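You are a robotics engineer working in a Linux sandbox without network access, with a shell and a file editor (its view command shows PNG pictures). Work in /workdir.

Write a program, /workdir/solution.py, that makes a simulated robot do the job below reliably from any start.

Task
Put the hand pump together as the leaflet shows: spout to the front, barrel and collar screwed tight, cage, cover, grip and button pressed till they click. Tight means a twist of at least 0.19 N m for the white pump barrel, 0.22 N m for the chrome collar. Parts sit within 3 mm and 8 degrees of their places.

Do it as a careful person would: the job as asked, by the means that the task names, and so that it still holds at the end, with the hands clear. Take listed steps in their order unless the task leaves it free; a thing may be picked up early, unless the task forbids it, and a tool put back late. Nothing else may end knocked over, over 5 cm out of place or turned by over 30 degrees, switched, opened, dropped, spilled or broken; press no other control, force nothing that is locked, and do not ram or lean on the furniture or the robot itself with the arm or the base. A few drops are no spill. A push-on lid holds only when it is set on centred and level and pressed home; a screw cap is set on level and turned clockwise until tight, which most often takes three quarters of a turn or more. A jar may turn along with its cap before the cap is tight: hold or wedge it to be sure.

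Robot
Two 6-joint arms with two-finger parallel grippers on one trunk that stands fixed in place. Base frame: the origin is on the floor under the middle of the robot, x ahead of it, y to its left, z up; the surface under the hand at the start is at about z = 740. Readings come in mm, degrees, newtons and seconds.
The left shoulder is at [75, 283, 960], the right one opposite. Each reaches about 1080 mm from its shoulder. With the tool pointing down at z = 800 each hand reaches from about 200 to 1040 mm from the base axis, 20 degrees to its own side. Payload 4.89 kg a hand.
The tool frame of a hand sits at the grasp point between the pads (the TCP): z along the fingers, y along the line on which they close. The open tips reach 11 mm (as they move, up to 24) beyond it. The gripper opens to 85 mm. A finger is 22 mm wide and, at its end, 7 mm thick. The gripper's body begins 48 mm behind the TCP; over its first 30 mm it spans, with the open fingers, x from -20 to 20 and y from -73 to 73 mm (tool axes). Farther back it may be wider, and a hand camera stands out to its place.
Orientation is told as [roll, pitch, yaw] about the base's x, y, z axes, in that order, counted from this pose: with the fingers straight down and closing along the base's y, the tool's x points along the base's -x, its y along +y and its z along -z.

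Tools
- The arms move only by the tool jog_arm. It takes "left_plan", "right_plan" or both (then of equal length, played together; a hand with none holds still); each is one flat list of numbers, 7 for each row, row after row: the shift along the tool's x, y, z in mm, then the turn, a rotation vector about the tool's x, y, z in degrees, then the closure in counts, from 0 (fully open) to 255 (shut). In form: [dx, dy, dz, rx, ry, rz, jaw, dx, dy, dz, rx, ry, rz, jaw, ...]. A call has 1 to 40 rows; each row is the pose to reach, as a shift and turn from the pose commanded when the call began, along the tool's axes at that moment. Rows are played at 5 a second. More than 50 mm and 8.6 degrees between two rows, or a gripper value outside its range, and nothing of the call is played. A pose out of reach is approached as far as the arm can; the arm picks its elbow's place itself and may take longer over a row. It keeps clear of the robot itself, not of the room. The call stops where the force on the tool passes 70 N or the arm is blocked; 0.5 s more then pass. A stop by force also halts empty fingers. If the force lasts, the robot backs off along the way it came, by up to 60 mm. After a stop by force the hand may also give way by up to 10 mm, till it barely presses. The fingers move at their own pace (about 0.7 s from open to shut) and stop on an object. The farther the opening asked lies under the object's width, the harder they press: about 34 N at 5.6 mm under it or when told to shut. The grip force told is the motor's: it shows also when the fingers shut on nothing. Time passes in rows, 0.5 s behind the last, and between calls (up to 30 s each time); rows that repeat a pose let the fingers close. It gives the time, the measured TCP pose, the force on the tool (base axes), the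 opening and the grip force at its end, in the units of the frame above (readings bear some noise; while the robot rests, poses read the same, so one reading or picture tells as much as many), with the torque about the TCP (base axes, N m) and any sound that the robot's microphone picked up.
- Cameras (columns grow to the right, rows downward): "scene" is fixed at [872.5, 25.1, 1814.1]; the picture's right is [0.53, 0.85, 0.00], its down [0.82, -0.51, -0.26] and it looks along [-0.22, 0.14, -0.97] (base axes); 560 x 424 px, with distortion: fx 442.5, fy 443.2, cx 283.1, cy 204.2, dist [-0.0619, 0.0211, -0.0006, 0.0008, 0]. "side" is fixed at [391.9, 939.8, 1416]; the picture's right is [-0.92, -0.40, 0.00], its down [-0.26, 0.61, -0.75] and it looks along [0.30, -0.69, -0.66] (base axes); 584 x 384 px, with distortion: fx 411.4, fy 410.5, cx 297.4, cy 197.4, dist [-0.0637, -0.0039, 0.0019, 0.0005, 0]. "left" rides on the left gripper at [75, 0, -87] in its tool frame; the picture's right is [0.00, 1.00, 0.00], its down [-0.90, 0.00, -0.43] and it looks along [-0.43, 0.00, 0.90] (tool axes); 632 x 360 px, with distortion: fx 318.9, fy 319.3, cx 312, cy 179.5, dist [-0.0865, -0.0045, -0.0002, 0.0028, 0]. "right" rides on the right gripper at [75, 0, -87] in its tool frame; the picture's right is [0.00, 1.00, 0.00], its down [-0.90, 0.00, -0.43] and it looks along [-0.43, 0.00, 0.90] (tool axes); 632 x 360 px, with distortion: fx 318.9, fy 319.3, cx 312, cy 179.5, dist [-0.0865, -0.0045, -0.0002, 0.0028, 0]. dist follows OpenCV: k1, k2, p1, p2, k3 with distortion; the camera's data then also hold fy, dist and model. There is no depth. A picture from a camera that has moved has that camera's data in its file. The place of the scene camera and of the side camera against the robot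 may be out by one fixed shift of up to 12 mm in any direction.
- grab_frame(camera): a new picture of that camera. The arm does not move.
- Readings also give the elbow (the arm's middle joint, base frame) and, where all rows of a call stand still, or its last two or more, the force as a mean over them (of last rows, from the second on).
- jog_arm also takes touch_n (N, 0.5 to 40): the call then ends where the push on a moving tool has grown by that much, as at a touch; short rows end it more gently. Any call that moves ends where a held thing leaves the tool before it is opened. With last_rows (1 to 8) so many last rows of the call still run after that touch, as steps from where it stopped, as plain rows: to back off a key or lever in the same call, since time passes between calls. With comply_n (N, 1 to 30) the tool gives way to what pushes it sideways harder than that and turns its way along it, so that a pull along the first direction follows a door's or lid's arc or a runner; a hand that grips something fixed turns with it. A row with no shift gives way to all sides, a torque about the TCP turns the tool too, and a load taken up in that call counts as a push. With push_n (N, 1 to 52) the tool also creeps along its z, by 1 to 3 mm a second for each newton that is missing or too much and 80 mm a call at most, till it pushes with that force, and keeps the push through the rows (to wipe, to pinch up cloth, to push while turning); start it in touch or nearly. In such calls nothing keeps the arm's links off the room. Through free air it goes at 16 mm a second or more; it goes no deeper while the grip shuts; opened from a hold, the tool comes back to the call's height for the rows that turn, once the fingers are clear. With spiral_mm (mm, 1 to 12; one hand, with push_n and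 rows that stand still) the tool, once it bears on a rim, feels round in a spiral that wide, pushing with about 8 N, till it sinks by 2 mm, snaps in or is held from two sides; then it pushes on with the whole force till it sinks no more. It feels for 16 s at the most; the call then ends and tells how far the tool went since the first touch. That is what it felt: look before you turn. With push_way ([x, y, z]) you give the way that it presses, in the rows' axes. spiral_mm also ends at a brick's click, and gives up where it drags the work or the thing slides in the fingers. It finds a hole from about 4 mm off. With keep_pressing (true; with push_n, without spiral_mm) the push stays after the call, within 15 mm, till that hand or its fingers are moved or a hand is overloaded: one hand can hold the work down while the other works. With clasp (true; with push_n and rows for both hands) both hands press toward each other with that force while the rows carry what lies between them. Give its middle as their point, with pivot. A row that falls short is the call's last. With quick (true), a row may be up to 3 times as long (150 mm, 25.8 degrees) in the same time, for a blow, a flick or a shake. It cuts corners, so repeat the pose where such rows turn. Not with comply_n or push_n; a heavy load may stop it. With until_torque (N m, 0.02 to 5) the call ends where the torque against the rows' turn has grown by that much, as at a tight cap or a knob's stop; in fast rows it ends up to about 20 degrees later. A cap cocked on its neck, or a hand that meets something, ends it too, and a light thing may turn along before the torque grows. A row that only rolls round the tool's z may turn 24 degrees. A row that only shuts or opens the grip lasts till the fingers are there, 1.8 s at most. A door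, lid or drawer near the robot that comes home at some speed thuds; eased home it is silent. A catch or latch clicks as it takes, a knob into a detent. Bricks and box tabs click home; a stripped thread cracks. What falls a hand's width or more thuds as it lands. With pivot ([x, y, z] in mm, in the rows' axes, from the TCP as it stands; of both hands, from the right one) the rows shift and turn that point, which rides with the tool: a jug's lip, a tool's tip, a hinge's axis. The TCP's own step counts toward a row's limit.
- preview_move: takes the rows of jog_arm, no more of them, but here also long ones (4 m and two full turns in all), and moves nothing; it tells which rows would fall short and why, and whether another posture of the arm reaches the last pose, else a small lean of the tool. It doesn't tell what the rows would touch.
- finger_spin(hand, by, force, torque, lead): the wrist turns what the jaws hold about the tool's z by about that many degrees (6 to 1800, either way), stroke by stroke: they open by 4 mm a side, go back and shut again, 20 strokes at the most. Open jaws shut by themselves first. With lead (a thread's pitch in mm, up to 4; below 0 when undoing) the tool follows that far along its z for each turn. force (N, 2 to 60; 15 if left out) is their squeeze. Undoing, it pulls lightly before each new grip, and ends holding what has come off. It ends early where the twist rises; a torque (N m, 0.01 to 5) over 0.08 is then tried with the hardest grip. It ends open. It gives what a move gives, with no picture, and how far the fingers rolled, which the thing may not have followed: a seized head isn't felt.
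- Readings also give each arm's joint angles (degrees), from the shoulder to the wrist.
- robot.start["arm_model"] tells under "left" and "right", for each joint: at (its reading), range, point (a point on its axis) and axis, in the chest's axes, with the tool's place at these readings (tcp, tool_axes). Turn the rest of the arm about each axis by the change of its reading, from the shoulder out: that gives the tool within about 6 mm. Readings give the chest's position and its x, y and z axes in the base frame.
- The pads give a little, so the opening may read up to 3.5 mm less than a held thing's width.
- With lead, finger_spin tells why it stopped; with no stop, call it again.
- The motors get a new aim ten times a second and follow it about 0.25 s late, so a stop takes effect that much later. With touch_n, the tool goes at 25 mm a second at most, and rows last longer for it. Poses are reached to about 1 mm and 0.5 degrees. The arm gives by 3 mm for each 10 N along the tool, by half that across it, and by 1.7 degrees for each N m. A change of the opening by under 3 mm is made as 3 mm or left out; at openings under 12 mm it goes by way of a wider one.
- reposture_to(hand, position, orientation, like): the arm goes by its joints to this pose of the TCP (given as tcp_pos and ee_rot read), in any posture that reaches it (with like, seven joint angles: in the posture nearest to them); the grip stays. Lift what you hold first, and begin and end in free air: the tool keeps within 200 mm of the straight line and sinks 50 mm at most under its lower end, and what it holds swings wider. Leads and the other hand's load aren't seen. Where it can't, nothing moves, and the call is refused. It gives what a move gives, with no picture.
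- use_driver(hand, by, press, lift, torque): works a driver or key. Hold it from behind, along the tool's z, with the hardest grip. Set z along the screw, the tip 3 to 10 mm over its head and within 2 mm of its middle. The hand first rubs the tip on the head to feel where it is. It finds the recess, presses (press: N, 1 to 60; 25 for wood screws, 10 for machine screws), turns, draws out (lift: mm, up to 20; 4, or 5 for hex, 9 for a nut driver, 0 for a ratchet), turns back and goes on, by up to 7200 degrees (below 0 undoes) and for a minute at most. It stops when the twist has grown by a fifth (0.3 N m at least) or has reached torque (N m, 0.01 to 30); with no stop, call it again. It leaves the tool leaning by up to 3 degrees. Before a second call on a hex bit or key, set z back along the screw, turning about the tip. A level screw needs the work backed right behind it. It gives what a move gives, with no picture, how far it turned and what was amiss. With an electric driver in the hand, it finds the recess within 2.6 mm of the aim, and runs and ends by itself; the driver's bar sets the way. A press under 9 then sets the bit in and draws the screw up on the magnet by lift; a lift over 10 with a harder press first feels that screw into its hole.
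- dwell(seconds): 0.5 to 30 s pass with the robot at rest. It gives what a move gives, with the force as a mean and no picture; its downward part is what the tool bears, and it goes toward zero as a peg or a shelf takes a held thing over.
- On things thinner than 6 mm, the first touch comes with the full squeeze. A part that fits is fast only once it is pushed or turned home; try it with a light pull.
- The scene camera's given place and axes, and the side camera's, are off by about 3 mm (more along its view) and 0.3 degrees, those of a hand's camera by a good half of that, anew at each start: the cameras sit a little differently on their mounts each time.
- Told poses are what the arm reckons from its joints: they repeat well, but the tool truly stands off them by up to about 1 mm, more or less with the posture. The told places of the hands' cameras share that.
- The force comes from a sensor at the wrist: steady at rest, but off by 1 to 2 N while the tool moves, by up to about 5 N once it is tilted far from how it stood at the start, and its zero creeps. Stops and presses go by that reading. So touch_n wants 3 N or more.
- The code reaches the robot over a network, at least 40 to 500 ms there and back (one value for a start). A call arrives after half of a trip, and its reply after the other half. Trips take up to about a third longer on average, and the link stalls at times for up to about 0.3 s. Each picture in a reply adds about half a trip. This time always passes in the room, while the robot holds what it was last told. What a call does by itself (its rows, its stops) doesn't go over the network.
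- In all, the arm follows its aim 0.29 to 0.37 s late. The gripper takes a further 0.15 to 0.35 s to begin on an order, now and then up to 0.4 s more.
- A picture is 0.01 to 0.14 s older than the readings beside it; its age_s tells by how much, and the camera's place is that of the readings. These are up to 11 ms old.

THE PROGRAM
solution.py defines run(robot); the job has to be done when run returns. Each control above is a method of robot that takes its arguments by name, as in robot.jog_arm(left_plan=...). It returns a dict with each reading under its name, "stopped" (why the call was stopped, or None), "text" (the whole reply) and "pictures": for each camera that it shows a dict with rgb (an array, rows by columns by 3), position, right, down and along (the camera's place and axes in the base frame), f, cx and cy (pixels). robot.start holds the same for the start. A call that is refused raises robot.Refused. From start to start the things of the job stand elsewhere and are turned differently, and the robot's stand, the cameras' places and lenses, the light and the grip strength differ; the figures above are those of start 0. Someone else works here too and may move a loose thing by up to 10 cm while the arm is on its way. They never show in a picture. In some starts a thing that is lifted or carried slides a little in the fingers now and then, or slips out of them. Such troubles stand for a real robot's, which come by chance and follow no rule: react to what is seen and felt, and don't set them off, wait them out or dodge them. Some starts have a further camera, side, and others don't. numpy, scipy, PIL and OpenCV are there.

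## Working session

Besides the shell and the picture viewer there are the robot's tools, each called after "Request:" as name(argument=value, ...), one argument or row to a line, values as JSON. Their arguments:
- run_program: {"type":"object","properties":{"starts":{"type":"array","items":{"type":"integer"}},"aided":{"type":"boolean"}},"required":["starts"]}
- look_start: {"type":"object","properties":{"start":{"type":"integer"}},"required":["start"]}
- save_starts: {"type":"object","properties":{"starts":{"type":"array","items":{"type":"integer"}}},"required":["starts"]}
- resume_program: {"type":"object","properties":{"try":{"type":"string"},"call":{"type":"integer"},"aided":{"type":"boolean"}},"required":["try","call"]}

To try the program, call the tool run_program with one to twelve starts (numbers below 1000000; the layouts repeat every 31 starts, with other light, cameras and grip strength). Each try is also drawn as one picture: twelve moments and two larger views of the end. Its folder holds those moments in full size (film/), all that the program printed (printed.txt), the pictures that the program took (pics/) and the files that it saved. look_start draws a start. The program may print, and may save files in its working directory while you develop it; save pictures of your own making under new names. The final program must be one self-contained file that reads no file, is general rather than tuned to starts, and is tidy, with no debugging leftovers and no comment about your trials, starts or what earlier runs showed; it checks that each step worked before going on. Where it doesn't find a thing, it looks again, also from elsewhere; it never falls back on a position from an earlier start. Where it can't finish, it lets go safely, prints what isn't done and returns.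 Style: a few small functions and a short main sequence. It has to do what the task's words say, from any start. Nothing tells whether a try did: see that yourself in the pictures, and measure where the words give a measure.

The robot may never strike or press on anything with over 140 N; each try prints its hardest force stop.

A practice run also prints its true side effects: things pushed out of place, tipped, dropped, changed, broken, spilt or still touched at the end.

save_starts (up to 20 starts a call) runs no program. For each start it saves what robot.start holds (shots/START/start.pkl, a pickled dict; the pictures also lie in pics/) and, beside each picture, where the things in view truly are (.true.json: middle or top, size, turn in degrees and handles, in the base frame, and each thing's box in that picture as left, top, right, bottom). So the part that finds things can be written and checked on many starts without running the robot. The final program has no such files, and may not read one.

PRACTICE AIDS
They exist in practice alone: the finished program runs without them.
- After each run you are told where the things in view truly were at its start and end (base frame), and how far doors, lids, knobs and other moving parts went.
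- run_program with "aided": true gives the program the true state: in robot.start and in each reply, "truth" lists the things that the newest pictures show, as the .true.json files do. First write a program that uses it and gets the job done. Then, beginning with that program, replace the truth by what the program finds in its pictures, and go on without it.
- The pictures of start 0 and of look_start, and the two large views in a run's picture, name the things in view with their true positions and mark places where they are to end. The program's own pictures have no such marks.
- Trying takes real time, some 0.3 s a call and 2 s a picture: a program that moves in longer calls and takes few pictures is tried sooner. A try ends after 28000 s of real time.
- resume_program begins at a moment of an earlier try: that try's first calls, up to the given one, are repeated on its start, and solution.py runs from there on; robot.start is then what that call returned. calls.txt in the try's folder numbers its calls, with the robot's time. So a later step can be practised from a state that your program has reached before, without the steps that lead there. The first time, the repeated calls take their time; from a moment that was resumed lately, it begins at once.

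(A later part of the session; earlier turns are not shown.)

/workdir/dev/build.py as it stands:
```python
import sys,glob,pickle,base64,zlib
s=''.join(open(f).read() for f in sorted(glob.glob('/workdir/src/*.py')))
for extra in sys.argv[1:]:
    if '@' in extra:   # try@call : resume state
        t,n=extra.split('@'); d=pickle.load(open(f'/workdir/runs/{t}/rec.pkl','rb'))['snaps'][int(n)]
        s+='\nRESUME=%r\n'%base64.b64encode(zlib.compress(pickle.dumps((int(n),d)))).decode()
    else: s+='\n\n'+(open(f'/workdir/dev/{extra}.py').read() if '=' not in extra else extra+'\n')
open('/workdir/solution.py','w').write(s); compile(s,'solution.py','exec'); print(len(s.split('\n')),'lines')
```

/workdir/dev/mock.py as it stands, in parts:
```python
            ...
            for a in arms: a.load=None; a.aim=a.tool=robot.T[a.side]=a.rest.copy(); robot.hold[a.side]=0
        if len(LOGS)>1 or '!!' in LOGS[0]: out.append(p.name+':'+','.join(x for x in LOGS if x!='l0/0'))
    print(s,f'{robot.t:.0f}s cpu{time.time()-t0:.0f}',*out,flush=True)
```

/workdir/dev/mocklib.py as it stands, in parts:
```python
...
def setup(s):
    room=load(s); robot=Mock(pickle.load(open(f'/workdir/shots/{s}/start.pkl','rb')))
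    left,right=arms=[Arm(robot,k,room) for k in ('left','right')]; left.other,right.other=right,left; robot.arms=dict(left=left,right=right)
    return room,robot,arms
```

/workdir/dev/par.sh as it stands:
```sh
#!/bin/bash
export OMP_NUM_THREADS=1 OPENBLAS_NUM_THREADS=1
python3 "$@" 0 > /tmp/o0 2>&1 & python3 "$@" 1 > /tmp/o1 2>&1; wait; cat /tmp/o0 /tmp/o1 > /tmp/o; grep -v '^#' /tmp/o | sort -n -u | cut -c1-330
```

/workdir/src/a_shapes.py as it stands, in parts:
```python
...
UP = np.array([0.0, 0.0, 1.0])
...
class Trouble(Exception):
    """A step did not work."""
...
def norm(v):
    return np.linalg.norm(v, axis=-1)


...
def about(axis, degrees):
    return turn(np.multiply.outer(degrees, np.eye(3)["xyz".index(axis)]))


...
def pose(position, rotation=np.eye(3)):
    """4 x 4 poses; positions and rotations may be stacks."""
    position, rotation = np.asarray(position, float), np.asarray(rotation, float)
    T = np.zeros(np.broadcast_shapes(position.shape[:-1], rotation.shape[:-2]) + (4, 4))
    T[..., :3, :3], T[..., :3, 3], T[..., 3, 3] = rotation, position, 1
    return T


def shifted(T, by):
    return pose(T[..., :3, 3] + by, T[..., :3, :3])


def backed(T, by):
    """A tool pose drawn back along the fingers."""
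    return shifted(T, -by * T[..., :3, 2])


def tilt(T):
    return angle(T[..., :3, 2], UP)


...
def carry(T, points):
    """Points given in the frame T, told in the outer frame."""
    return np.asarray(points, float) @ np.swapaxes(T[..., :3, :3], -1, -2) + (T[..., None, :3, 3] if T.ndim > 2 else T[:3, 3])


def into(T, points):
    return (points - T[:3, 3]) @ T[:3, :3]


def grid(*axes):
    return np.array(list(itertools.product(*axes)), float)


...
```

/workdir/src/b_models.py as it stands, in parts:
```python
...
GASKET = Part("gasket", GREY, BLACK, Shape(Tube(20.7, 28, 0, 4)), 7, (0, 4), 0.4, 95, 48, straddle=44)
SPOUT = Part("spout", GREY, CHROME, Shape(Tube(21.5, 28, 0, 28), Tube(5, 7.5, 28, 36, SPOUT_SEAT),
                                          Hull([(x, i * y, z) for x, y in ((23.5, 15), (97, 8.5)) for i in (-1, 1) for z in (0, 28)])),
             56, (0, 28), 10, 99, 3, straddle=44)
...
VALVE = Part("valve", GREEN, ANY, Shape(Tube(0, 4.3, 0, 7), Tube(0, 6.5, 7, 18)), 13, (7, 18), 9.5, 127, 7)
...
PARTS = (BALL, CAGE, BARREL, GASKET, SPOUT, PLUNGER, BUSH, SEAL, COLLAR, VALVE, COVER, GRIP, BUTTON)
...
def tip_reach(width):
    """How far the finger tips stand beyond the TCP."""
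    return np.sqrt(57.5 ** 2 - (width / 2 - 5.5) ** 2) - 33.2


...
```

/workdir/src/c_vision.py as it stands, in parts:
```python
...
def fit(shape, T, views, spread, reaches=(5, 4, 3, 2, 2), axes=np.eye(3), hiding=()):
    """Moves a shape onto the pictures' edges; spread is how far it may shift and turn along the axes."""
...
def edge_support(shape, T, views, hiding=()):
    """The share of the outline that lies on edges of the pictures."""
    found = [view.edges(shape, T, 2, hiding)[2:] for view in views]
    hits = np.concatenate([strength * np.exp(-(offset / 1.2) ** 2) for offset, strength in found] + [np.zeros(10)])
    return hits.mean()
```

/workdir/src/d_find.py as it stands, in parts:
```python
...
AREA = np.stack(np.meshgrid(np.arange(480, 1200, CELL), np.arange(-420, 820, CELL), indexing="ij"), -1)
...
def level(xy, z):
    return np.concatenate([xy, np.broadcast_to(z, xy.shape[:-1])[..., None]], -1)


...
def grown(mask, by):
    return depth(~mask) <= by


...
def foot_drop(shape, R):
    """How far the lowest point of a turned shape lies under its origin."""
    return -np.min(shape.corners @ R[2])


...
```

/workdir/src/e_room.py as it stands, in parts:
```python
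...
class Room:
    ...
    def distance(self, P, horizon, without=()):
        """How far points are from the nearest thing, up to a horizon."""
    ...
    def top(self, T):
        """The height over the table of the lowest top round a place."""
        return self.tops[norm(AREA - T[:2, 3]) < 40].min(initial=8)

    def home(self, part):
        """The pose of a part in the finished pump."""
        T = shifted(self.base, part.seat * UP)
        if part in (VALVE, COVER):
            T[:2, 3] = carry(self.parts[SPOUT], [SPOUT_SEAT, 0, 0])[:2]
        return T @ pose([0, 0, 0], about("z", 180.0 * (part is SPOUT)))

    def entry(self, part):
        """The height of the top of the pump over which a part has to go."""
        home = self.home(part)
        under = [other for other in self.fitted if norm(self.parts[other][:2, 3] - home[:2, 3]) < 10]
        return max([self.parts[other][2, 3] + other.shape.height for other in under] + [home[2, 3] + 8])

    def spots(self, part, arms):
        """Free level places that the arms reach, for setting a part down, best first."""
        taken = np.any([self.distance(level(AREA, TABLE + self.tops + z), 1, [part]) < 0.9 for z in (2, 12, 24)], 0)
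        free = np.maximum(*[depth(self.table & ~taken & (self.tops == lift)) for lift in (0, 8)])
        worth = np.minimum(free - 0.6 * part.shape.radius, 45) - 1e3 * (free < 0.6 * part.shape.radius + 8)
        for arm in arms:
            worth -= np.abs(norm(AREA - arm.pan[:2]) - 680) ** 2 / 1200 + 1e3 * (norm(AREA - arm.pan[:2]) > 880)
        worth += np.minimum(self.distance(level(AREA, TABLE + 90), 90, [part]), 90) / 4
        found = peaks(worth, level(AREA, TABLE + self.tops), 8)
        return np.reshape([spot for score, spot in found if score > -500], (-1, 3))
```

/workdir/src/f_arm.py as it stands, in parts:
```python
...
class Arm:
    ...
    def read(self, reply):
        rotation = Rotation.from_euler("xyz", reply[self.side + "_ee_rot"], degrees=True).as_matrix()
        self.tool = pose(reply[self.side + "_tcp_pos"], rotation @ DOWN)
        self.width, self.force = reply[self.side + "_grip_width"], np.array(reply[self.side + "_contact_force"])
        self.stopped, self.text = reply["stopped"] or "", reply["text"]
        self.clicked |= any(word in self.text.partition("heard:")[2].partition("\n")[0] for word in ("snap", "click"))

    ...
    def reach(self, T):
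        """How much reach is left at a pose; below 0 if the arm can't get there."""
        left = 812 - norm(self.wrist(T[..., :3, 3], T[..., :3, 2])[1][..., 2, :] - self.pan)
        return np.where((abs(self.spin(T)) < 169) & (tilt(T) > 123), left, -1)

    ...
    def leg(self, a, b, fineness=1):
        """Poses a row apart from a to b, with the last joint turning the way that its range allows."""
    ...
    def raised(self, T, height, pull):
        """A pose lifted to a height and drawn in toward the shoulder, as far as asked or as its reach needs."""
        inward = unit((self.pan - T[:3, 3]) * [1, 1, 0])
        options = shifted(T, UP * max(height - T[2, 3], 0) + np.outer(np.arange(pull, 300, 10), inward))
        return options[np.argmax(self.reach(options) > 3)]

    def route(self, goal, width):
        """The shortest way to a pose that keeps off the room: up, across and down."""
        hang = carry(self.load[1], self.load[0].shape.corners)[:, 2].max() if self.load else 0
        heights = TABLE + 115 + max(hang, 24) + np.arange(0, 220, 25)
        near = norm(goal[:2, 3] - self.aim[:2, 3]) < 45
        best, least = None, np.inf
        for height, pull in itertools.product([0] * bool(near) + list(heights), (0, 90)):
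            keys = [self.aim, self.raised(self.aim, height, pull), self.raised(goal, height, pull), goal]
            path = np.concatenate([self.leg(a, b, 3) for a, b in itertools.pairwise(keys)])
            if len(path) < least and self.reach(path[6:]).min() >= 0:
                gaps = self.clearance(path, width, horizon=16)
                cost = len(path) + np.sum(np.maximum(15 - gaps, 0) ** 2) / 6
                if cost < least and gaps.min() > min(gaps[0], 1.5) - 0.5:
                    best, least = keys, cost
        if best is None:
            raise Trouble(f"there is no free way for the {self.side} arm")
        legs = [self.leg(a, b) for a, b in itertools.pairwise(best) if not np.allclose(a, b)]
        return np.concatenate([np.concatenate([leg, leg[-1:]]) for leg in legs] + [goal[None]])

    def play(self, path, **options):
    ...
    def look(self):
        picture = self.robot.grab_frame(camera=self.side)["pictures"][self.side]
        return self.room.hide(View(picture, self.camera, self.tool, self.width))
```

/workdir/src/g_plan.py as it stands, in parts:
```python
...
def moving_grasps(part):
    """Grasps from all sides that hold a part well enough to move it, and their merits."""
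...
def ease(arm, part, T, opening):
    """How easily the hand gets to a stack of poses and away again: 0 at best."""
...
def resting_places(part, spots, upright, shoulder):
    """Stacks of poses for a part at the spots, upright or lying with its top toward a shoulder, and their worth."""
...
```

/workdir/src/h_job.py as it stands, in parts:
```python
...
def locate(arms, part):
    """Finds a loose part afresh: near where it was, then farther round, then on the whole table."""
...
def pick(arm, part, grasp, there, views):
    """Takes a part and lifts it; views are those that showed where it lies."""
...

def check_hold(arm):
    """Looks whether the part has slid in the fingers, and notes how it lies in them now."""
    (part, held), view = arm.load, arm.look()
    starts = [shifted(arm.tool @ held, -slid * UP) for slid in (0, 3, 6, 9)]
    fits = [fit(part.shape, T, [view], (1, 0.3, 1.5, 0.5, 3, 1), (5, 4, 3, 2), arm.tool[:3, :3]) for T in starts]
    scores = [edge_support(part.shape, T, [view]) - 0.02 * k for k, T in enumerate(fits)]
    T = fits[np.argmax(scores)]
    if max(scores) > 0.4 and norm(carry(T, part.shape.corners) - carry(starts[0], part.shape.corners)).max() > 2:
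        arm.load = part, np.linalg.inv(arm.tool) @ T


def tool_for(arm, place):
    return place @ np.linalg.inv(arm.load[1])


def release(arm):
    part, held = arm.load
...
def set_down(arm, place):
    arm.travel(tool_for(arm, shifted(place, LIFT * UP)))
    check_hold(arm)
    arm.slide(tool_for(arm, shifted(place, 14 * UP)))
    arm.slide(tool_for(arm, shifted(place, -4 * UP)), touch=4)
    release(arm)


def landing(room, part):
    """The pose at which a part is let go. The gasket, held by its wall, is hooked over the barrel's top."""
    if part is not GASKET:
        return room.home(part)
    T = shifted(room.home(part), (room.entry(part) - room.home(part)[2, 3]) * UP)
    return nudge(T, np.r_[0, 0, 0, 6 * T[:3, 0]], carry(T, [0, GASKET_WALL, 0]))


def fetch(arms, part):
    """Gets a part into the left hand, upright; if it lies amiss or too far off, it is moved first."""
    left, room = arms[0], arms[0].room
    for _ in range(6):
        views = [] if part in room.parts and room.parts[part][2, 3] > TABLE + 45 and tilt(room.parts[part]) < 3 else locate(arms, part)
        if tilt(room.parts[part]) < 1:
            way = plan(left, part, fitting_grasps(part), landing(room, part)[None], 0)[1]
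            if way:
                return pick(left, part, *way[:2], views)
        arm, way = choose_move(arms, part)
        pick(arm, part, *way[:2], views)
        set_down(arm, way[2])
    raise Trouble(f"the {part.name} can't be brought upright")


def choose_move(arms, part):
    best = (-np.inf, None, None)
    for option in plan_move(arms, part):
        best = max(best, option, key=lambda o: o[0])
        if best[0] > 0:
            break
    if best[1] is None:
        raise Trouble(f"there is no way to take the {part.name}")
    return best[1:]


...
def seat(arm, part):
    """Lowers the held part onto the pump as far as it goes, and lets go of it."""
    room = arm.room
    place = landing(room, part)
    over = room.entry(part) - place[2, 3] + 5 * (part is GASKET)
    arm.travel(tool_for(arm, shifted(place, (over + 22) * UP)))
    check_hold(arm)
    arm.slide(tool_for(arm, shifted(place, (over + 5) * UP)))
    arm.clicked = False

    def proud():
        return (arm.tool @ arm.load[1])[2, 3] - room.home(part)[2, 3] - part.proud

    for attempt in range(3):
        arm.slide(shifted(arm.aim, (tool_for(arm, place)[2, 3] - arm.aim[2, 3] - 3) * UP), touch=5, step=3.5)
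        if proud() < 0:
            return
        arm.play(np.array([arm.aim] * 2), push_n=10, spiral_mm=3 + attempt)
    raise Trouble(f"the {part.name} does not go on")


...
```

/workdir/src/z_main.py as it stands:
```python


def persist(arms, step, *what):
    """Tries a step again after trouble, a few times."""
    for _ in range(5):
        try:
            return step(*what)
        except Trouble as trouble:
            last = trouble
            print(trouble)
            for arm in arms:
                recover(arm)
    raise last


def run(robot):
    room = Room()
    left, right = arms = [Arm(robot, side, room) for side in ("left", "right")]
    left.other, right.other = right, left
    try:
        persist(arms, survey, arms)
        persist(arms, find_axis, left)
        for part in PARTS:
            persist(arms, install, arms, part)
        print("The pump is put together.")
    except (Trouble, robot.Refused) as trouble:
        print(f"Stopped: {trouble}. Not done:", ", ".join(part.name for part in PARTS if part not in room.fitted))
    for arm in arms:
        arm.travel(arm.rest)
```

```bash
cd /workdir && cat > dev/ed.py <<'EOF'
def sub(f,a,b):
    f='/workdir/src/'+f; s=open(f).read(); assert s.count(a)==1,(f,s.count(a),a); open(f,'w').write(s.replace(a,b))
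EOF
python3 - <<'EOF'
exec(open('/workdir/dev/ed.py').read())
sub('h_job.py','''    T = shifted(room.home(part), (room.entry(part) - room.home(part)[2, 3]) * UP)
''','''    T = shifted(room.home(part), (room.entry(part) + 1 - room.home(part)[2, 3]) * UP)
''')
sub('h_job.py','arm.aim[2, 3] - 3) * UP), touch=5','arm.aim[2, 3] - 4) * UP), touch=5')
sub('e_room.py','''    def spots(self, part, arms):''','''    def crowded(self, xy):
        """Whether the finished pump would leave the hand no room over some places."""
        spout = self.home(SPOUT)
        return SPOUT.shape.distance(into(spout, level(xy, spout[2, 3] + 10))) < 58

    def spots(self, part, arms):''')
sub('e_room.py','''1e3 * (free < 0.6 * part.shape.radius + 8)
''','''1e3 * (free < 0.6 * part.shape.radius + 8)
        worth -= 1e3 * grown(self.crowded(AREA), 10)
''')
sub('f_arm.py','''        for height, pull in itertools.product([0] * bool(near) + list(heights), (0, 90)):
            keys = [self.aim, self.raised(self.aim, height, pull), self.raised(goal, height, pull), goal]
''','''        for back, height, pull in itertools.product((0, 70), [0] * bool(near) + list(heights), (0, 90)):
            if back and best:
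                break
            out, over = backed(self.aim, back), backed(goal, back)
            keys = [self.aim, out, self.raised(out, height, pull), self.raised(over, height, pull), over, goal]
''')
sub('f_arm.py','''            path = np.concatenate([self.leg(a, b, 3) for a, b in itertools.pairwise(keys)])
''','''            legs = [(a, b) for a, b in itertools.pairwise(keys) if not np.allclose(a, b)] or [(goal, goal)]
            path = np.concatenate([self.leg(a, b, 3) for a, b in legs])
''')
sub('f_arm.py','self.reach(path[6:]).min() >= 0','self.reach(path[3:]).min(initial=0) >= 0')
sub('f_arm.py','best, least = keys, cost','best, least = legs, cost')
sub('f_arm.py','''        legs = [self.leg(a, b) for a, b in itertools.pairwise(best) if not np.allclose(a, b)]
        return np.concatenate([np.concatenate([leg, leg[-1:]]) for leg in legs] + [goal[None]])
''','''        return np.concatenate([rows for a, b in best for rows in (self.leg(a, b), b[None])] + [goal[None]])
''')
sub('h_job.py','''        arm, way = choose_move(arms, part)
        pick(arm, part, *way[:2], views)
        set_down(arm, way[2])
    raise Trouble(f"the {part.name} can't be brought upright")


def choose_move(arms, part):
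    best = (-np.inf, None, None)
''','''        move(arms, part, views)
    raise Trouble(f"the {part.name} can't be brought upright")


def make_room(arms):
    """Moves the parts aside that the growing pump would hem in."""
    room = arms[0].room
    for part in PARTS[PARTS.index(GASKET):]:
        if part in room.parts and room.crowded(carry(room.parts[part], part.shape.middle)[:2]):
            move(arms, part, locate(arms, part))


def move(arms, part, views):
    """Puts a part on a free spot: upright in the left arm's reach, or a step nearer to that."""
    best = (-np.inf, None, None)
''')
sub('h_job.py','''    return best[1:]
''','''    _, arm, (grasp, there, place) = best
    pick(arm, part, grasp, there, views)
    set_down(arm, place)
''')
sub('z_main.py','''        for part in PARTS:
            persist''','''        persist(arms, make_room, arms)
        for part in PARTS:
            persist''')
EOF
sed -i 's/^    out=\[\]$/    out=[]; LOGS.clear(); make_room(arms); out+=["EARLY:"+",".join(LOGS)]*bool(LOGS)/; s/if x!=.l0\/0./if x!="l0\/0"/; s/if len(LOGS)>1 or/if len(LOGS)>1 or/' dev/mock.py; cat dev/mock.py; time dev/par.sh dev/mock.py
```

```text
exec(open('/workdir/dev/mocklib.py').read())
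for s in (range(int(sys.argv[1]),31,2) if len(sys.argv)==2 else map(int,sys.argv[2:])):
    t0=time.time(); room,robot,arms=setup(s)
    out=[]; LOGS.clear(); make_room(arms); out+=["EARLY:"+",".join(LOGS)]*bool(LOGS)
    for p in PARTS:
        LOGS.clear(); T0=room.parts[p]
        try: install(arms,p)
        except Trouble as e:
            LOGS.append(f'!!{e} in {[f.name for f in traceback.extract_tb(e.__traceback__)][2:-2]} {T0[:3,3]} t{tilt(T0):.0f}'); room.parts[p]=room.home(p); room.fitted.append(p)
            for a in arms: a.load=None; a.aim=a.tool=robot.T[a.side]=a.rest.copy(); robot.hold[a.side]=0
        if len(LOGS)>1 or '!!' in LOGS[0]: out.append(p.name+':'+','.join(x for x in LOGS if x!="l0/0"))
    print(s,f'{robot.t:.0f}s cpu{time.time()-t0:.0f}',*out,flush=True)
0 714s cpu15 barrel:l46/52 gasket:l8/20,l20/20 cover:r44/45
1 820s cpu22 ball:r45/45 plunger:r15/15 seal:r21/0 collar:l8/8 cover:l8/8 button:l15/15
2 808s cpu18 EARLY:l0/0 gasket:r11/20,l20/20 plunger:l8/8 seal:l15/15 valve:l30/30 cover:l8/8 button:l15/15
3 748s cpu16 plunger:l30/30 collar:l8/8 valve:l22/22 cover:l22/22 button:l15/15
4 753s cpu14 EARLY:l0/0 ball:l30/30 barrel:l46/52 bush:l15/15 button:l25/0
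5 746s cpu18 EARLY:l0/0 barrel:l46/52 seal:r0/0 valve:l22/22
6 872s cpu26 EARLY:l0/0 barrel:l1/98,l46/52 gasket:l8/20,l20/20 plunger:r30/30 seal:r0/0 valve:l8/8 cover:l8/8 button:l15/15
7 694s cpu12 ball:l38/38 plunger:l38/38 valve:l15/15
8 635s cpu12 barrel:l46/52 seal:l15/15 valve:!!there is no way to take the valve in [] [920.  67. 758.] t180
9 809s cpu25 EARLY:l2/98 gasket:r20/20,l20/20 plunger:l42/52 seal:l15/15 cover:r1/90,l37/52
10 784s cpu20 EARLY:l0/0,l0/0 barrel:l46/52 plunger:l15/15 bush:l8/8 button:l8/8
11 817s cpu20 EARLY:l0/0 ball:l8/8 barrel:l46/52 gasket:r9/20,l20/20 plunger:l30/30 seal:l22/22 button:l8/8
12 744s cpu16 EARLY:l8/8 gasket:l20/20,l20/20 plunger:r22/22 seal:r12/15
13 774s cpu19 gasket:r20/20,l20/20 plunger:l8/8 bush:l15/15 valve:r38/38 cover:r44/45
14 759s cpu12 barrel:l46/52 plunger:l38/37 bush:l15/15 seal:l22/22 cover:l21/0
15 792s cpu17 EARLY:l20/20,l0/0 barrel:r46/52 seal:r8/8 cover:l8/8 button:l15/15
16 733s cpu14 EARLY:l0/0 barrel:l46/52 bush:r22/22 cover:l8/8
17 755s cpu15 barrel:l46/52 bush:l15/15 seal:r20/0 valve:l45/45 button:l8/8
18 783s cpu17 ball:l15/15 gasket:l14/20,l20/20 plunger:l38/38 bush:r22/22 cover:l8/8 button:l15/15
19 758s cpu14 EARLY:l20/20 plunger:l15/15 seal:r25/0 valve:r22/22
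20 695s cpu14 EARLY:l0/0 bush:l13/15 cover:l40/52
21 705s cpu10 EARLY:l0/0 barrel:l46/52 plunger:l15/15
22 850s cpu19 EARLY:l20/20,l0/0,l0/0 ball:r8/8 plunger:l30/30 bush:r0/0 cover:l15/15 button:l15/15
23 638s cpu7 button:l28/0
24 778s cpu16 EARLY:l0/0 ball:l38/38 plunger:r22/22 valve:r30/30 button:l15/15
25 895s cpu26 ball:r0/0 barrel:l1/98,l46/52 plunger:l15/15 bush:r0/0 seal:r0/0 valve:l15/15 cover:l8/8 button:l8/8
26 712s cpu11 EARLY:l0/0 barrel:l46/52 gasket:l20/30,l20/20 button:l15/8
27 802s cpu19 EARLY:l0/0,l0/0 barrel:l46/52 bush:l22/0 collar:l8/8 cover:l15/15 button:l22/22
28 695s cpu11 EARLY:l20/20 plunger:l22/22 bush:l17/8
29 840s cpu23 barrel:l46/52 gasket:r12/20,l20/20 plunger:l30/30 seal:r22/0 collar:l8/8 valve:l22/22 button:l28/0
30 775s cpu16 EARLY:l0/0 ball:l15/15 plunger:r30/30 bush:r0/0 valve:l15/15
real	4m21.632s
user	8m24.892s
sys	0m1.399s
```

```bash
cd /workdir && python3 - <<'EOF'
exec(open('/workdir/dev/ed.py').read())
s=open('src/h_job.py').read()
a=s.index('def check_hold'); b=s.index('def tool_for')
s=s[:a]+'''def check_hold(arm):
    """Looks whether the part has slid in the fingers, and notes how it lies in them now. The gasket swings in its pinch."""
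    (part, held), view = arm.load, arm.look()
    T = arm.tool @ held
    if part is GASKET:
        slides, spread, axes = np.outer((0, -3, 3, -6, 6), T[:3, 0]), (3, 1, 0.3, 2, 2, 0.1), T[:3, :3]
    else:
        slides, spread, axes = np.outer((0, 3, 6, 9), -UP), (1, 0.3, 1.5, 0.5, 3, 1), arm.tool[:3, :3]
    fits = [fit(part.shape, shifted(T, slid), [view], spread, (5, 4, 3, 2), axes) for slid in slides]
    scores = [edge_support(part.shape, U, [view]) - 0.02 * k for k, U in enumerate(fits)]
    U = fits[np.argmax(scores)]
    if max(scores) > 0.4 and norm(carry(U, part.shape.corners) - carry(T, part.shape.corners)).max() > 2 * (part is not GASKET):
        arm.load = part, np.linalg.inv(arm.tool) @ U


'''+s[b:]
open('src/h_job.py','w').write(s)
EOF
python3 dev/build.py debug
cat > /tmp/v8.py <<'EOF'
exec(open('/workdir/dev/mocklib.py').read())
room,robot,arms=setup(8); part=VALVE; T=room.parts[part]; print(T, room.top(T))
G,m=moving_grasps(part); print(len(G), sorted(set(np.round(180-tilt(G)).tolist())))
for arm in arms:
  spots=room.spots(part,{arms[0],arm}); print(spots)
  for places,worth in resting_places(part,spots,False,arms[0].pan):
    tips = grid((-11, 11), (-part.width / 2 - 7, part.width / 2 + 7), [tip_reach(part.width)])
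    floor = places[0, 2, 3] - foot_drop(part.shape, places[0, :3, :3])
    usable = (tilt(places[0] @ G) > 124) & (carry(places[0] @ G, tips)[..., 2].min(1) > floor + 0.2)
    ok=(tilt(T@G)>124)&(carry(T@G,tips)[...,2].min(1)>740.2)
    print(usable.sum(),ok.sum(),(usable&ok).sum())
    g=G[usable&ok]; rolls=pose([0, 0, 0], about("z", np.arange(0, 360, 15.0))); tools=T@(rolls[:,None]@g).reshape(-1,4,4)
    if len(g): print((arm.reach(tools)>8).sum(), np.isfinite(ease(arm,part,tools,24)).sum(), np.isfinite(ease(arm,part,places@g[0],24)).sum())
EOF
python3 /tmp/v8.py
```

```text
1499 lines
[[ -0.9  -0.5   0.  920. ]
 [ -0.5   0.9   0.   67. ]
 [ -0.    0.   -1.  758. ]
 [  0.    0.    0.    1. ]] 0
2302 [0.0, 8.0, 15.0, 22.0, 30.0, 38.0, 45.0, 52.0, 60.0, 67.0, 75.0, 82.0, 90.0, 98.0, 105.0, 112.0, 120.0, 128.0, 135.0, 142.0, 150.0, 158.0, 165.0, 172.0, 180.0]
[[628. 656. 740.]
 [620. 628. 740.]
 [738. 472. 740.]
 [620. 602. 740.]
 [660. 664. 740.]
 [618. 578. 740.]
 [604. 654. 740.]
 [658. 640. 740.]]
153 145 0
153 145 0
[[696. -70. 748.]
 [670. -50. 748.]
 [720. -72. 748.]
 [666.  38. 748.]
 [624. -48. 748.]
 [568. -22. 740.]
 [566. -46. 740.]
 [686. -92. 748.]]
153 145 0
153 145 0
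```

Request:
run_program(
  starts=[0,1,2,3],
  aided=true,
)

```text
start 0: the program ran to its end; ended at 1289 s after 438 calls; force stops 0; side effects: none; picture: runs/023_start0/film.png
truly, at the start (base frame, mm): blue valve ball middle [738.0, 129.0, 748.0], turned 131.0 degrees; black gasket middle [678.0, 129.0, 748.0], turned -75.0 degrees; chrome spout middle [685.0, 623.0, 758.0], turned 79.0 degrees; green outlet valve middle [925.0, 129.0, 749.0], turned 128.0 degrees; orange plunger middle [578.0, 36.0, 789.0], turned -95.0 degrees; grey guide bush middle [766.0, -77.0, 756.0], turned -173.0 degrees; red rod seal middle [881.0, 105.0, 750.0], turned 71.0 degrees; yellow ball cage middle [626.0, 3.0, 759.0], turned 95.0 degrees; white pump barrel middle [647.0, 361.0, 767.0], turned -32.0 degrees; chrome valve cover middle [691.0, -155.0, 752.0], turned -5.0 degrees; chrome collar middle [774.0, 70.0, 765.0], turned -90.0 degrees; black ribbed grip middle [712.0, 475.0, 750.0], turned 137.0 degrees; grey grip button middle [779.0, -10.0, 763.0], turned -90.0 degrees; hand pump leaflet middle [893.0, 464.0, 873.0], turned -89.0 degrees; small draining board middle [744.0, -5.0, 750.0], turned -90.0 degrees
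truly, at the end (base frame, mm): blue valve ball middle [744.0, 230.0, 809.0], turned -138.0 degrees; black gasket middle [744.0, 231.0, 837.0], turned -12.0 degrees; chrome spout middle [710.0, 228.0, 857.0], turned -87.0 degrees; green outlet valve middle [688.0, 226.0, 876.0], turned -75.0 degrees; orange plunger middle [745.0, 230.0, 871.0], turned -65.0 degrees; grey guide bush middle [745.0, 230.0, 881.0], turned -137.0 degrees; red rod seal middle [745.0, 230.0, 892.0], turned 52.0 degrees; yellow ball cage middle [744.0, 230.0, 811.0], turned 110.0 degrees; white pump barrel middle [744.0, 230.0, 835.0], turned 168.0 degrees; chrome valve cover middle [711.0, 628.0, 752.0], turned -162.0 degrees; chrome collar middle [744.0, 230.0, 884.0], turned -84.0 degrees; black ribbed grip middle [712.0, 475.0, 750.0], turned 137.0 degrees; grey grip button middle [781.0, -14.0, 763.0], turned -91.0 degrees; white hose elbow middle [689.0, 749.0, 769.0], turned -90.0 degrees; red outlet valve middle [629.0, 795.0, 758.0], turned -90.0 degrees; green pressure sensor middle [754.0, 760.0, 762.0], turned -90.0 degrees
the cover does not go on
the cover does not go on
the cover does not go on
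the cover does not go on
the cover does not go on
Stopped: the cover does not go on. Not done: cover, grip, button

start 1: the program ran to its end; ended at 273 s after 124 calls; force stops 1, the hardest at 70 N; side effects: none; picture: runs/023_start1/film.png
truly, at the start (base frame, mm): blue valve ball middle [1018.0, -51.0, 748.0], turned 27.0 degrees; black gasket middle [941.0, 131.0, 742.0], turned 91.0 degrees; chrome spout middle [748.0, 523.0, 758.0], turned -47.0 degrees; green outlet valve middle [627.0, 122.0, 749.0], turned 43.0 degrees; orange plunger middle [973.0, -161.0, 797.0], turned 11.0 degrees; grey guide bush middle [706.0, 40.0, 756.0], turned -61.0 degrees; red rod seal middle [833.0, -195.0, 747.0], turned 96.0 degrees; yellow ball cage middle [754.0, -63.0, 759.0], turned -87.0 degrees; white pump barrel middle [686.0, 200.0, 785.0], turned -91.0 degrees; chrome valve cover middle [808.0, -113.0, 759.0], turned 91.0 degrees; chrome collar middle [884.0, 19.0, 765.0], turned -87.0 degrees; black ribbed grip middle [705.0, 325.0, 750.0], turned -136.0 degrees; grey grip button middle [894.0, -61.0, 763.0], turned -87.0 degrees
truly, at the end (base frame, mm): blue valve ball middle [794.0, 180.0, 809.0], turned -92.0 degrees; black gasket middle [941.0, 131.0, 742.0], turned 91.0 degrees; chrome spout middle [748.0, 523.0, 758.0], turned -47.0 degrees; green outlet valve middle [627.0, 122.0, 749.0], turned 43.0 degrees; orange plunger middle [973.0, -161.0, 797.0], turned 11.0 degrees; grey guide bush middle [706.0, 40.0, 756.0], turned -61.0 degrees; red rod seal middle [833.0, -195.0, 747.0], turned 96.0 degrees; yellow ball cage middle [794.0, 180.0, 811.0], turned -55.0 degrees; white pump barrel middle [794.0, 180.0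, 841.0], turned -92.0 degrees; chrome valve cover middle [808.0, -113.0, 759.0], turned 91.0 degrees; chrome collar middle [884.0, 19.0, 765.0], turned -87.0 degrees; black ribbed grip middle [705.0, 325.0, 750.0], turned -136.0 degrees; grey grip button middle [894.0, -61.0, 763.0], turned -87.0 degrees; red outlet valve middle [679.0, 745.0, 758.0], turned -90.0 degrees; white hose elbow middle [739.0, 699.0, 769.0], turned -90.0 degrees; blue inlet valve middle [679.0, 800.0, 758.0], turned -90.0 degrees
the barrel does not go on
Stopped: the barrel slipped out of the fingers. Not done: barrel, gasket, spout, plunger, bush, seal, collar, valve, cover, grip, button

start 2: the program ran to its end; ended at 746 s after 369 calls; force stops 0; side effects: hp barrel on the floor; picture: runs/023_start2/film.png
truly, at the start (base frame, mm): blue valve ball middle [618.0, 74.0, 748.0], turned -35.0 degrees; black gasket middle [951.0, -156.0, 746.0], turned -116.0 degrees; chrome spout middle [747.0, 398.0, 758.0], turned -102.0 degrees; green outlet valve middle [815.0, -274.0, 757.0], turned 136.0 degrees; orange plunger middle [924.0, 71.0, 789.0], turned 155.0 degrees; grey guide bush middle [866.0, 73.0, 748.0], turned -72.0 degrees; red rod seal middle [893.0, -41.0, 750.0], turned 83.0 degrees; yellow ball cage middle [671.0, -168.0, 759.0], turned -87.0 degrees; white pump barrel middle [656.0, 183.0, 785.0], turned -120.0 degrees; chrome valve cover middle [725.0, -213.0, 759.0], turned -163.0 degrees; chrome collar middle [802.0, -87.0, 765.0], turned -87.0 degrees; black ribbed grip middle [741.0, 229.0, 750.0], turned -179.0 degrees; grey grip button middle [811.0, -166.0, 763.0], turned -87.0 degrees; small draining board middle [776.0, -163.0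, 750.0], turned -87.0 degrees
truly, at the end (base frame, mm): blue valve ball middle [794.0, 80.0, 809.0], turned -21.0 degrees; black gasket middle [951.0, -156.0, 746.0], turned -116.0 degrees; chrome spout middle [747.0, 398.0, 758.0], turned -102.0 degrees; green outlet valve middle [815.0, -274.0, 757.0], turned 136.0 degrees; orange plunger middle [924.0, 71.0, 789.0], turned 155.0 degrees; grey guide bush middle [709.0, 306.0, 748.0], turned -83.0 degrees; red rod seal middle [893.0, -41.0, 750.0], turned 83.0 degrees; yellow ball cage middle [794.0, 80.0, 811.0], turned -59.0 degrees; white pump barrel middle [295.0, 128.0, 27.0], turned 71.0 degrees; chrome valve cover middle [725.0, -213.0, 759.0], turned -163.0 degrees; chrome collar middle [802.0, -87.0, 765.0], turned -87.0 degrees; black ribbed grip middle [741.0, 229.0, 750.0], turned -179.0 degrees; grey grip button middle [811.0, -166.0, 763.0], turned -87.0 degrees; red outlet valve middle [679.0, 645.0, 758.0], turned -90.0 degrees; white hose elbow middle [739.0, 599.0, 769.0], turned -90.0 degrees; blue inlet valve middle [679.0, 700.0, 758.0], turned -90.0 degrees
the fingers met something on their way to the bush
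the barrel slipped out of the fingers
the barrel is nowhere to be seen
the barrel is nowhere to be seen
the barrel is nowhere to be seen
the barrel is nowhere to be seen
Stopped: the barrel is nowhere to be seen. Not done: barrel, gasket, spout, plunger, bush, seal, collar, valve, cover, grip, button

start 3: the program ran to its end; ended at 471 s after 200 calls; force stops 0; side effects: none; picture: runs/023_start3/film.png
truly, at the start (base frame, mm): blue valve ball middle [688.0, 325.0, 748.0], turned -30.0 degrees; black gasket middle [740.0, 249.0, 742.0], turned 96.0 degrees; chrome spout middle [732.0, 482.0, 758.0], turned -104.0 degrees; green outlet valve middle [935.0, -27.0, 757.0], turned -166.0 degrees; orange plunger middle [915.0, -118.0, 797.0], turned 53.0 degrees; grey guide bush middle [677.0, 26.0, 748.0], turned -36.0 degrees; red rod seal middle [717.0, -104.0, 750.0], turned -172.0 degrees; yellow ball cage middle [769.0, -15.0, 759.0], turned -67.0 degrees; white pump barrel middle [824.0, 370.0, 785.0], turned -92.0 degrees; chrome valve cover middle [826.0, -202.0, 751.0], turned 162.0 degrees; chrome collar middle [895.0, 44.0, 765.0], turned -94.0 degrees; black ribbed grip middle [733.0, 387.0, 750.0], turned -83.0 degrees; grey grip button middle [894.0, -36.0, 763.0], turned -94.0 degrees; small draining board middle [860.0, -29.0, 750.0], turned -94.0 degrees
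truly, at the end (base frame, mm): blue valve ball middle [844.0, 180.0, 809.0], turned -35.0 degrees; black gasket middle [739.0, 243.0, 742.0], turned 89.0 degrees; chrome spout middle [732.0, 482.0, 758.0], turned -104.0 degrees; green outlet valve middle [935.0, -27.0, 757.0], turned -166.0 degrees; orange plunger middle [915.0, -118.0, 797.0], turned 53.0 degrees; grey guide bush middle [677.0, 26.0, 748.0], turned -36.0 degrees; red rod seal middle [717.0, -104.0, 750.0], turned -172.0 degrees; yellow ball cage middle [844.0, 180.0, 811.0], turned -50.0 degrees; white pump barrel middle [844.0, 180.0, 835.0], turned -89.0 degrees; chrome valve cover middle [826.0, -202.0, 751.0], turned 162.0 degrees; chrome collar middle [895.0, 44.0, 765.0], turned -94.0 degrees; black ribbed grip middle [733.0, 387.0, 750.0], turned -83.0 degrees; grey grip button middle [894.0, -36.0, 763.0], turned -94.0 degrees; red outlet valve middle [729.0, 745.0, 758.0], turned -90.0 degrees; white hose elbow middle [789.0, 700.0, 769.0], turned -90.0 degrees; blue inlet valve middle [729.0, 800.0, 758.0], turned -90.0 degrees
the fingers did not get the ball
the fingers did not get the ball
the fingers did not get the ball
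the barrel is no longer where it was
the fingers did not get the gasket
the fingers did not get the gasket
the fingers did not get the gasket
the fingers did not get the gasket
the fingers did not get the gasket
Stopped: the fingers did not get the gasket. Not done: gasket, spout, plunger, bush, seal, collar, valve, cover, grip, button
```

```bash
cd /workdir; sed -n '/INSTALL gasket/,$p' runs/023_start0/log.txt | grep -v '   \. ' | cut -c1-170 | head -90
```

```text
[114 326s] ==== INSTALL gasket last jog_arm
[118 333s]   settle gasket at [678.2 127.7 747.7] tilt 12.5 err [ 0.2 -1.3 -0.3] true tilt 13 like 0.65
[118 333s] located gasket at [678.2 127.7 747.7] tilt 12.5 err [ 0.2 -1.3 -0.3] true tilt 13
[118 333s] pick left gasket lean 20 tool tilt 9 [24.   4.4 27. ]
[120 341s]   settle gasket at [678.2 127.6 747.9] tilt 12.7 err [ 0.2 -1.4 -0.1] true tilt 13 like 0.69
[124 348s] set_down left [738. 380. 740.] tilt 0
[126 353s]   hold gasket at [737.6 379.6 777.2] tilt 0.2 err [-3.4 -1.4  3.2] true tilt 14 changed [0. 0. 0. 0. 0. 0.]
[134 366s]   settle gasket at [743.9 381.2 742. ] tilt 0.0 err [-0.1 -0.8  0. ] true tilt 0 like 0.70
[134 366s] located gasket at [743.9 381.2 742. ] tilt 0.0 err [-0.1 -0.8  0. ] true tilt 0
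[134 366s] pick left gasket lean 20 tool tilt 20 [-8.2 23.  27. ]
[136 371s]   settle gasket at [743.9 381.1 742. ] tilt 0.0 err [-0.1 -0.9  0. ] true tilt 0 like 0.69
[140 379s] seat gasket
[142 381s]   hold gasket at [742.2 229.4 907.8] tilt 5.8 err [ 1.2 -0.6 -0.2] true tilt 6 changed [ 2.5  0.5 -0.6  0.1  0.2 -0. ]
[144 386s] seated gasket [ 0.   0.6 43. ]
[150 398s] PUSHED gasket 0.021929052138716543 clicked False
[150 398s] ==== INSTALL spout last jog_arm
[154 406s]   settle spout at [685.8 622.3 758. ] tilt 0.0 err [ 0.8 -0.7 -0. ] true tilt 0 like 0.51
[154 406s] located spout at [685.8 622.3 758. ] tilt 0.0 err [ 0.8 -0.7 -0. ] true tilt 0
[154 406s] pick left spout lean 0 tool tilt 0 [ 0.   0.  29.7]
[157 416s]   settle spout at [685.6 622.4 758. ] tilt 0.0 err [ 0.6 -0.6 -0. ] true tilt 0 like 0.55
[161 424s] seat spout
[163 430s]   hold spout at [708.3 229.1 919.8] tilt 0.1 err [-0.7 -0.9 -0.2] true tilt 0 changed [0. 0. 0. 0. 0. 0.]
[165 436s] seated spout [-0.5 -0.1  0.2]
[171 448s] PUSHED spout -0.0780709478613062 clicked False
[171 448s] ==== INSTALL plunger last jog_arm
[175 456s]   settle plunger at [577.8  35.3 789. ] tilt 0.0 err [-0.2 -0.7 -0. ] true tilt 0 like 0.53
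[175 456s] located plunger at [577.8  35.3 789. ] tilt 0.0 err [-0.2 -0.7 -0. ] true tilt 0
[175 456s] pick left plunger lean 0 tool tilt 0 [ 0.   0.  96.3]
[177 460s]   settle plunger at [577.8  35.3 789. ] tilt 0.0 err [-0.2 -0.7 -0. ] true tilt 0 like 0.66
[181 468s] seat plunger
[183 471s]   hold plunger at [745.9 228.9 950.8] tilt 0.1 err [ 0.9 -0.1 -0.2] true tilt 0 changed [0. 0. 0. 0. 0. 0.]
[185 478s] seated plunger [ 0.8 -0.4  0. ]
[191 488s] PUSHED plunger -0.13266561719649417 clicked False
[191 488s] ==== INSTALL bush last jog_arm
[195 496s]   settle bush at [765.7 -78.  756. ] tilt 0.0 err [-0.3 -1.  -0. ] true tilt 0 like 0.58
[195 496s] located bush at [765.7 -78.  756. ] tilt 0.0 err [-0.3 -1.  -0. ] true tilt 0
[195 496s] pick left bush lean 0 tool tilt 0 [ 0.   0.  31.6]
[197 501s]   settle bush at [765.7 -78.  756. ] tilt 0.0 err [-0.3 -1.  -0. ] true tilt 0 like 0.61
[201 509s] seat bush
[203 512s]   hold bush at [746.5 229.5 948.6] tilt 1.2 err [ 1.5 -0.5 -2.4] true tilt 0 changed [-2.1  0.1  2.3  0.  -1.1  0. ]
[205 518s] seated bush [ 0.8  0.1 -2.1]
[211 531s] PUSHED bush 0.05806000244001552 clicked False
[211 531s] ==== INSTALL seal last jog_arm
[215 538s]   settle seal at [880.9 104.  750.5] tilt 0.0 err [-0.1 -1.   0.5] true tilt 0 like 0.83
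[215 538s] located seal at [880.9 104.  750.5] tilt 0.0 err [-0.1 -1.   0.5] true tilt 0
[215 538s] pick left seal lean 0 tool tilt 0 [ 0.   0.  24.3]
[217 541s]   settle seal at [880.9 104.  750.5] tilt 0.0 err [-0.1 -1.   0.5] true tilt 0 like 0.84
[221 549s] seat seal
[223 552s]   hold seal at [743.8 229.2 943.7] tilt 0.2 err [-0.2 -0.8  0.7] true tilt 0 changed [0. 0. 0. 0. 0. 0.]
[225 556s] seated seal [-0.7 -0.4 29.8]
[231 567s] PUSHED seal 0.23847960314435568 clicked False
[231 567s] ==== INSTALL collar last jog_arm
[235 574s]   settle collar at [777.7  64.7 765. ] tilt 0.0 err [-0.3 -1.3 -0. ] true tilt 0 like 0.64
[235 574s] located collar at [777.7  64.7 765. ] tilt 0.0 err [-0.3 -1.3 -0. ] true tilt 0
[235 574s] pick left collar lean 0 tool tilt 0 [ 0.   0.  35.2]
[237 579s]   settle collar at [777.6  64.8 765. ] tilt 0.0 err [-0.4 -1.2 -0. ] true tilt 0 like 0.68
[241 587s] seat collar
[243 590s]   hold collar at [744.3 229.  958.7] tilt 0.1 err [ 0.3 -1.  -0.3] true tilt 0 changed [0. 0. 0. 0. 0. 0.]
[245 596s] seated collar [-0.4 -0.2  6. ]
[245 596s] tighten collar
[252 702s] PUSHED collar 0.08004387595428852 clicked False
[252 702s] ==== INSTALL valve last jog_arm
[256 710s]   settle valve at [924.9 128.3 749. ] tilt 0.0 err [-0.1 -0.7 -0. ] true tilt 0 like 0.54
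[256 710s] located valve at [924.9 128.3 749. ] tilt 0.0 err [-0.1 -0.7 -0. ] true tilt 0
[256 710s] pick left valve lean 0 tool tilt 0 [-6.8  1.8 33.8]
[258 714s]   settle valve at [924.8 128.4 749. ] tilt 0.0 err [-0.2 -0.6 -0. ] true tilt 0 like 0.56
[262 722s] seat valve
[264 726s]   hold valve at [689.6 229.5 903.3] tilt 1.9 err [ 0.6 -0.5 -2.7] true tilt 0 changed [-0.1  0.   2.5 -0.   1.9  0. ]
[266 730s] seated valve [-0.3  0.2  3.8]
[272 739s] PUSHED valve -0.13266561719638048 clicked False
[272 739s] ==== INSTALL cover last jog_arm
[276 747s]   settle cover at [ 689.7 -158.1  750.8] tilt 84.2 err [-1.3 -3.1 -1.2] true tilt 89 like 0.38
[276 747s] located cover at [ 689.7 -158.1  750.8] tilt 84.2 err [-1.3 -3.1 -1.2] true tilt 89
[276 747s] pick right cover lean 52 tool tilt 32 [-14.6   0.   23.9]
[279 765s]   settle cover at [ 689.6 -158.1  751.5] tilt 83.9 err [-1.4 -3.1 -0.5] true tilt 89 like 0.55
[283 773s] set_down right [646.   0. 748.] tilt 0
[285 778s]   hold cover at [646.7  -0.2 794.7] tilt 0.2 err [-0.3  0.8  0.7] true tilt 91 changed [0. 0. 0. 0. 0. 0.]
[294 799s]   settle cover at [653.5  -7.  759.8] tilt 11.9 err [-1.5 -1.  -0.2] true tilt 90 like 0.43
[294 799s] located cover at [653.5  -7.  759.8] tilt 11.9 err [-1.5 -1.  -0.2] true tilt 90
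[294 799s] pick left cover lean 0 tool tilt 12 [ 0.   0.  29.1]
[296 804s]   settle cover at [653.9  -7.1 759.7] tilt 13.3 err [-1.1 -1.1 -0.3] true tilt 90 like 0.40
[300 812s] set_down left [708. 626. 740.] tilt 0
[302 817s]   hold cover at [706.6 625.7 786.1] tilt 0.1 err [-0.4 -1.3 -1.9] true tilt 89 changed [0. 0. 0. 0. 0. 0.]
[310 831s]   settle cover at [705.3 626.  751.5] tilt 0.0 err [ 0.3  0.  -0.5] true tilt 90 like 0.36
[310 831s] located cover at [705.3 626.  751.5] tilt 0.0 err [ 0.3  0.  -0.5] true tilt 90
[310 831s] pick left cover lean 0 tool tilt 0 [ 0.   0.  32.9]
[312 836s]   settle cover at [705.5 626.1 751.5] tilt 0.0 err [ 0.5  0.1 -0.5] true tilt 90 like 0.36
[316 843s] seat cover
[318 847s]   hold cover at [689.9 228.8 918.2] tilt 0.2 err [ 0.9 -1.2 -0.8] true tilt 90 changed [0. 0. 0. 0. 0. 0.]
[325 906s] !! TROUBLE the cover does not go on ['seat']
```

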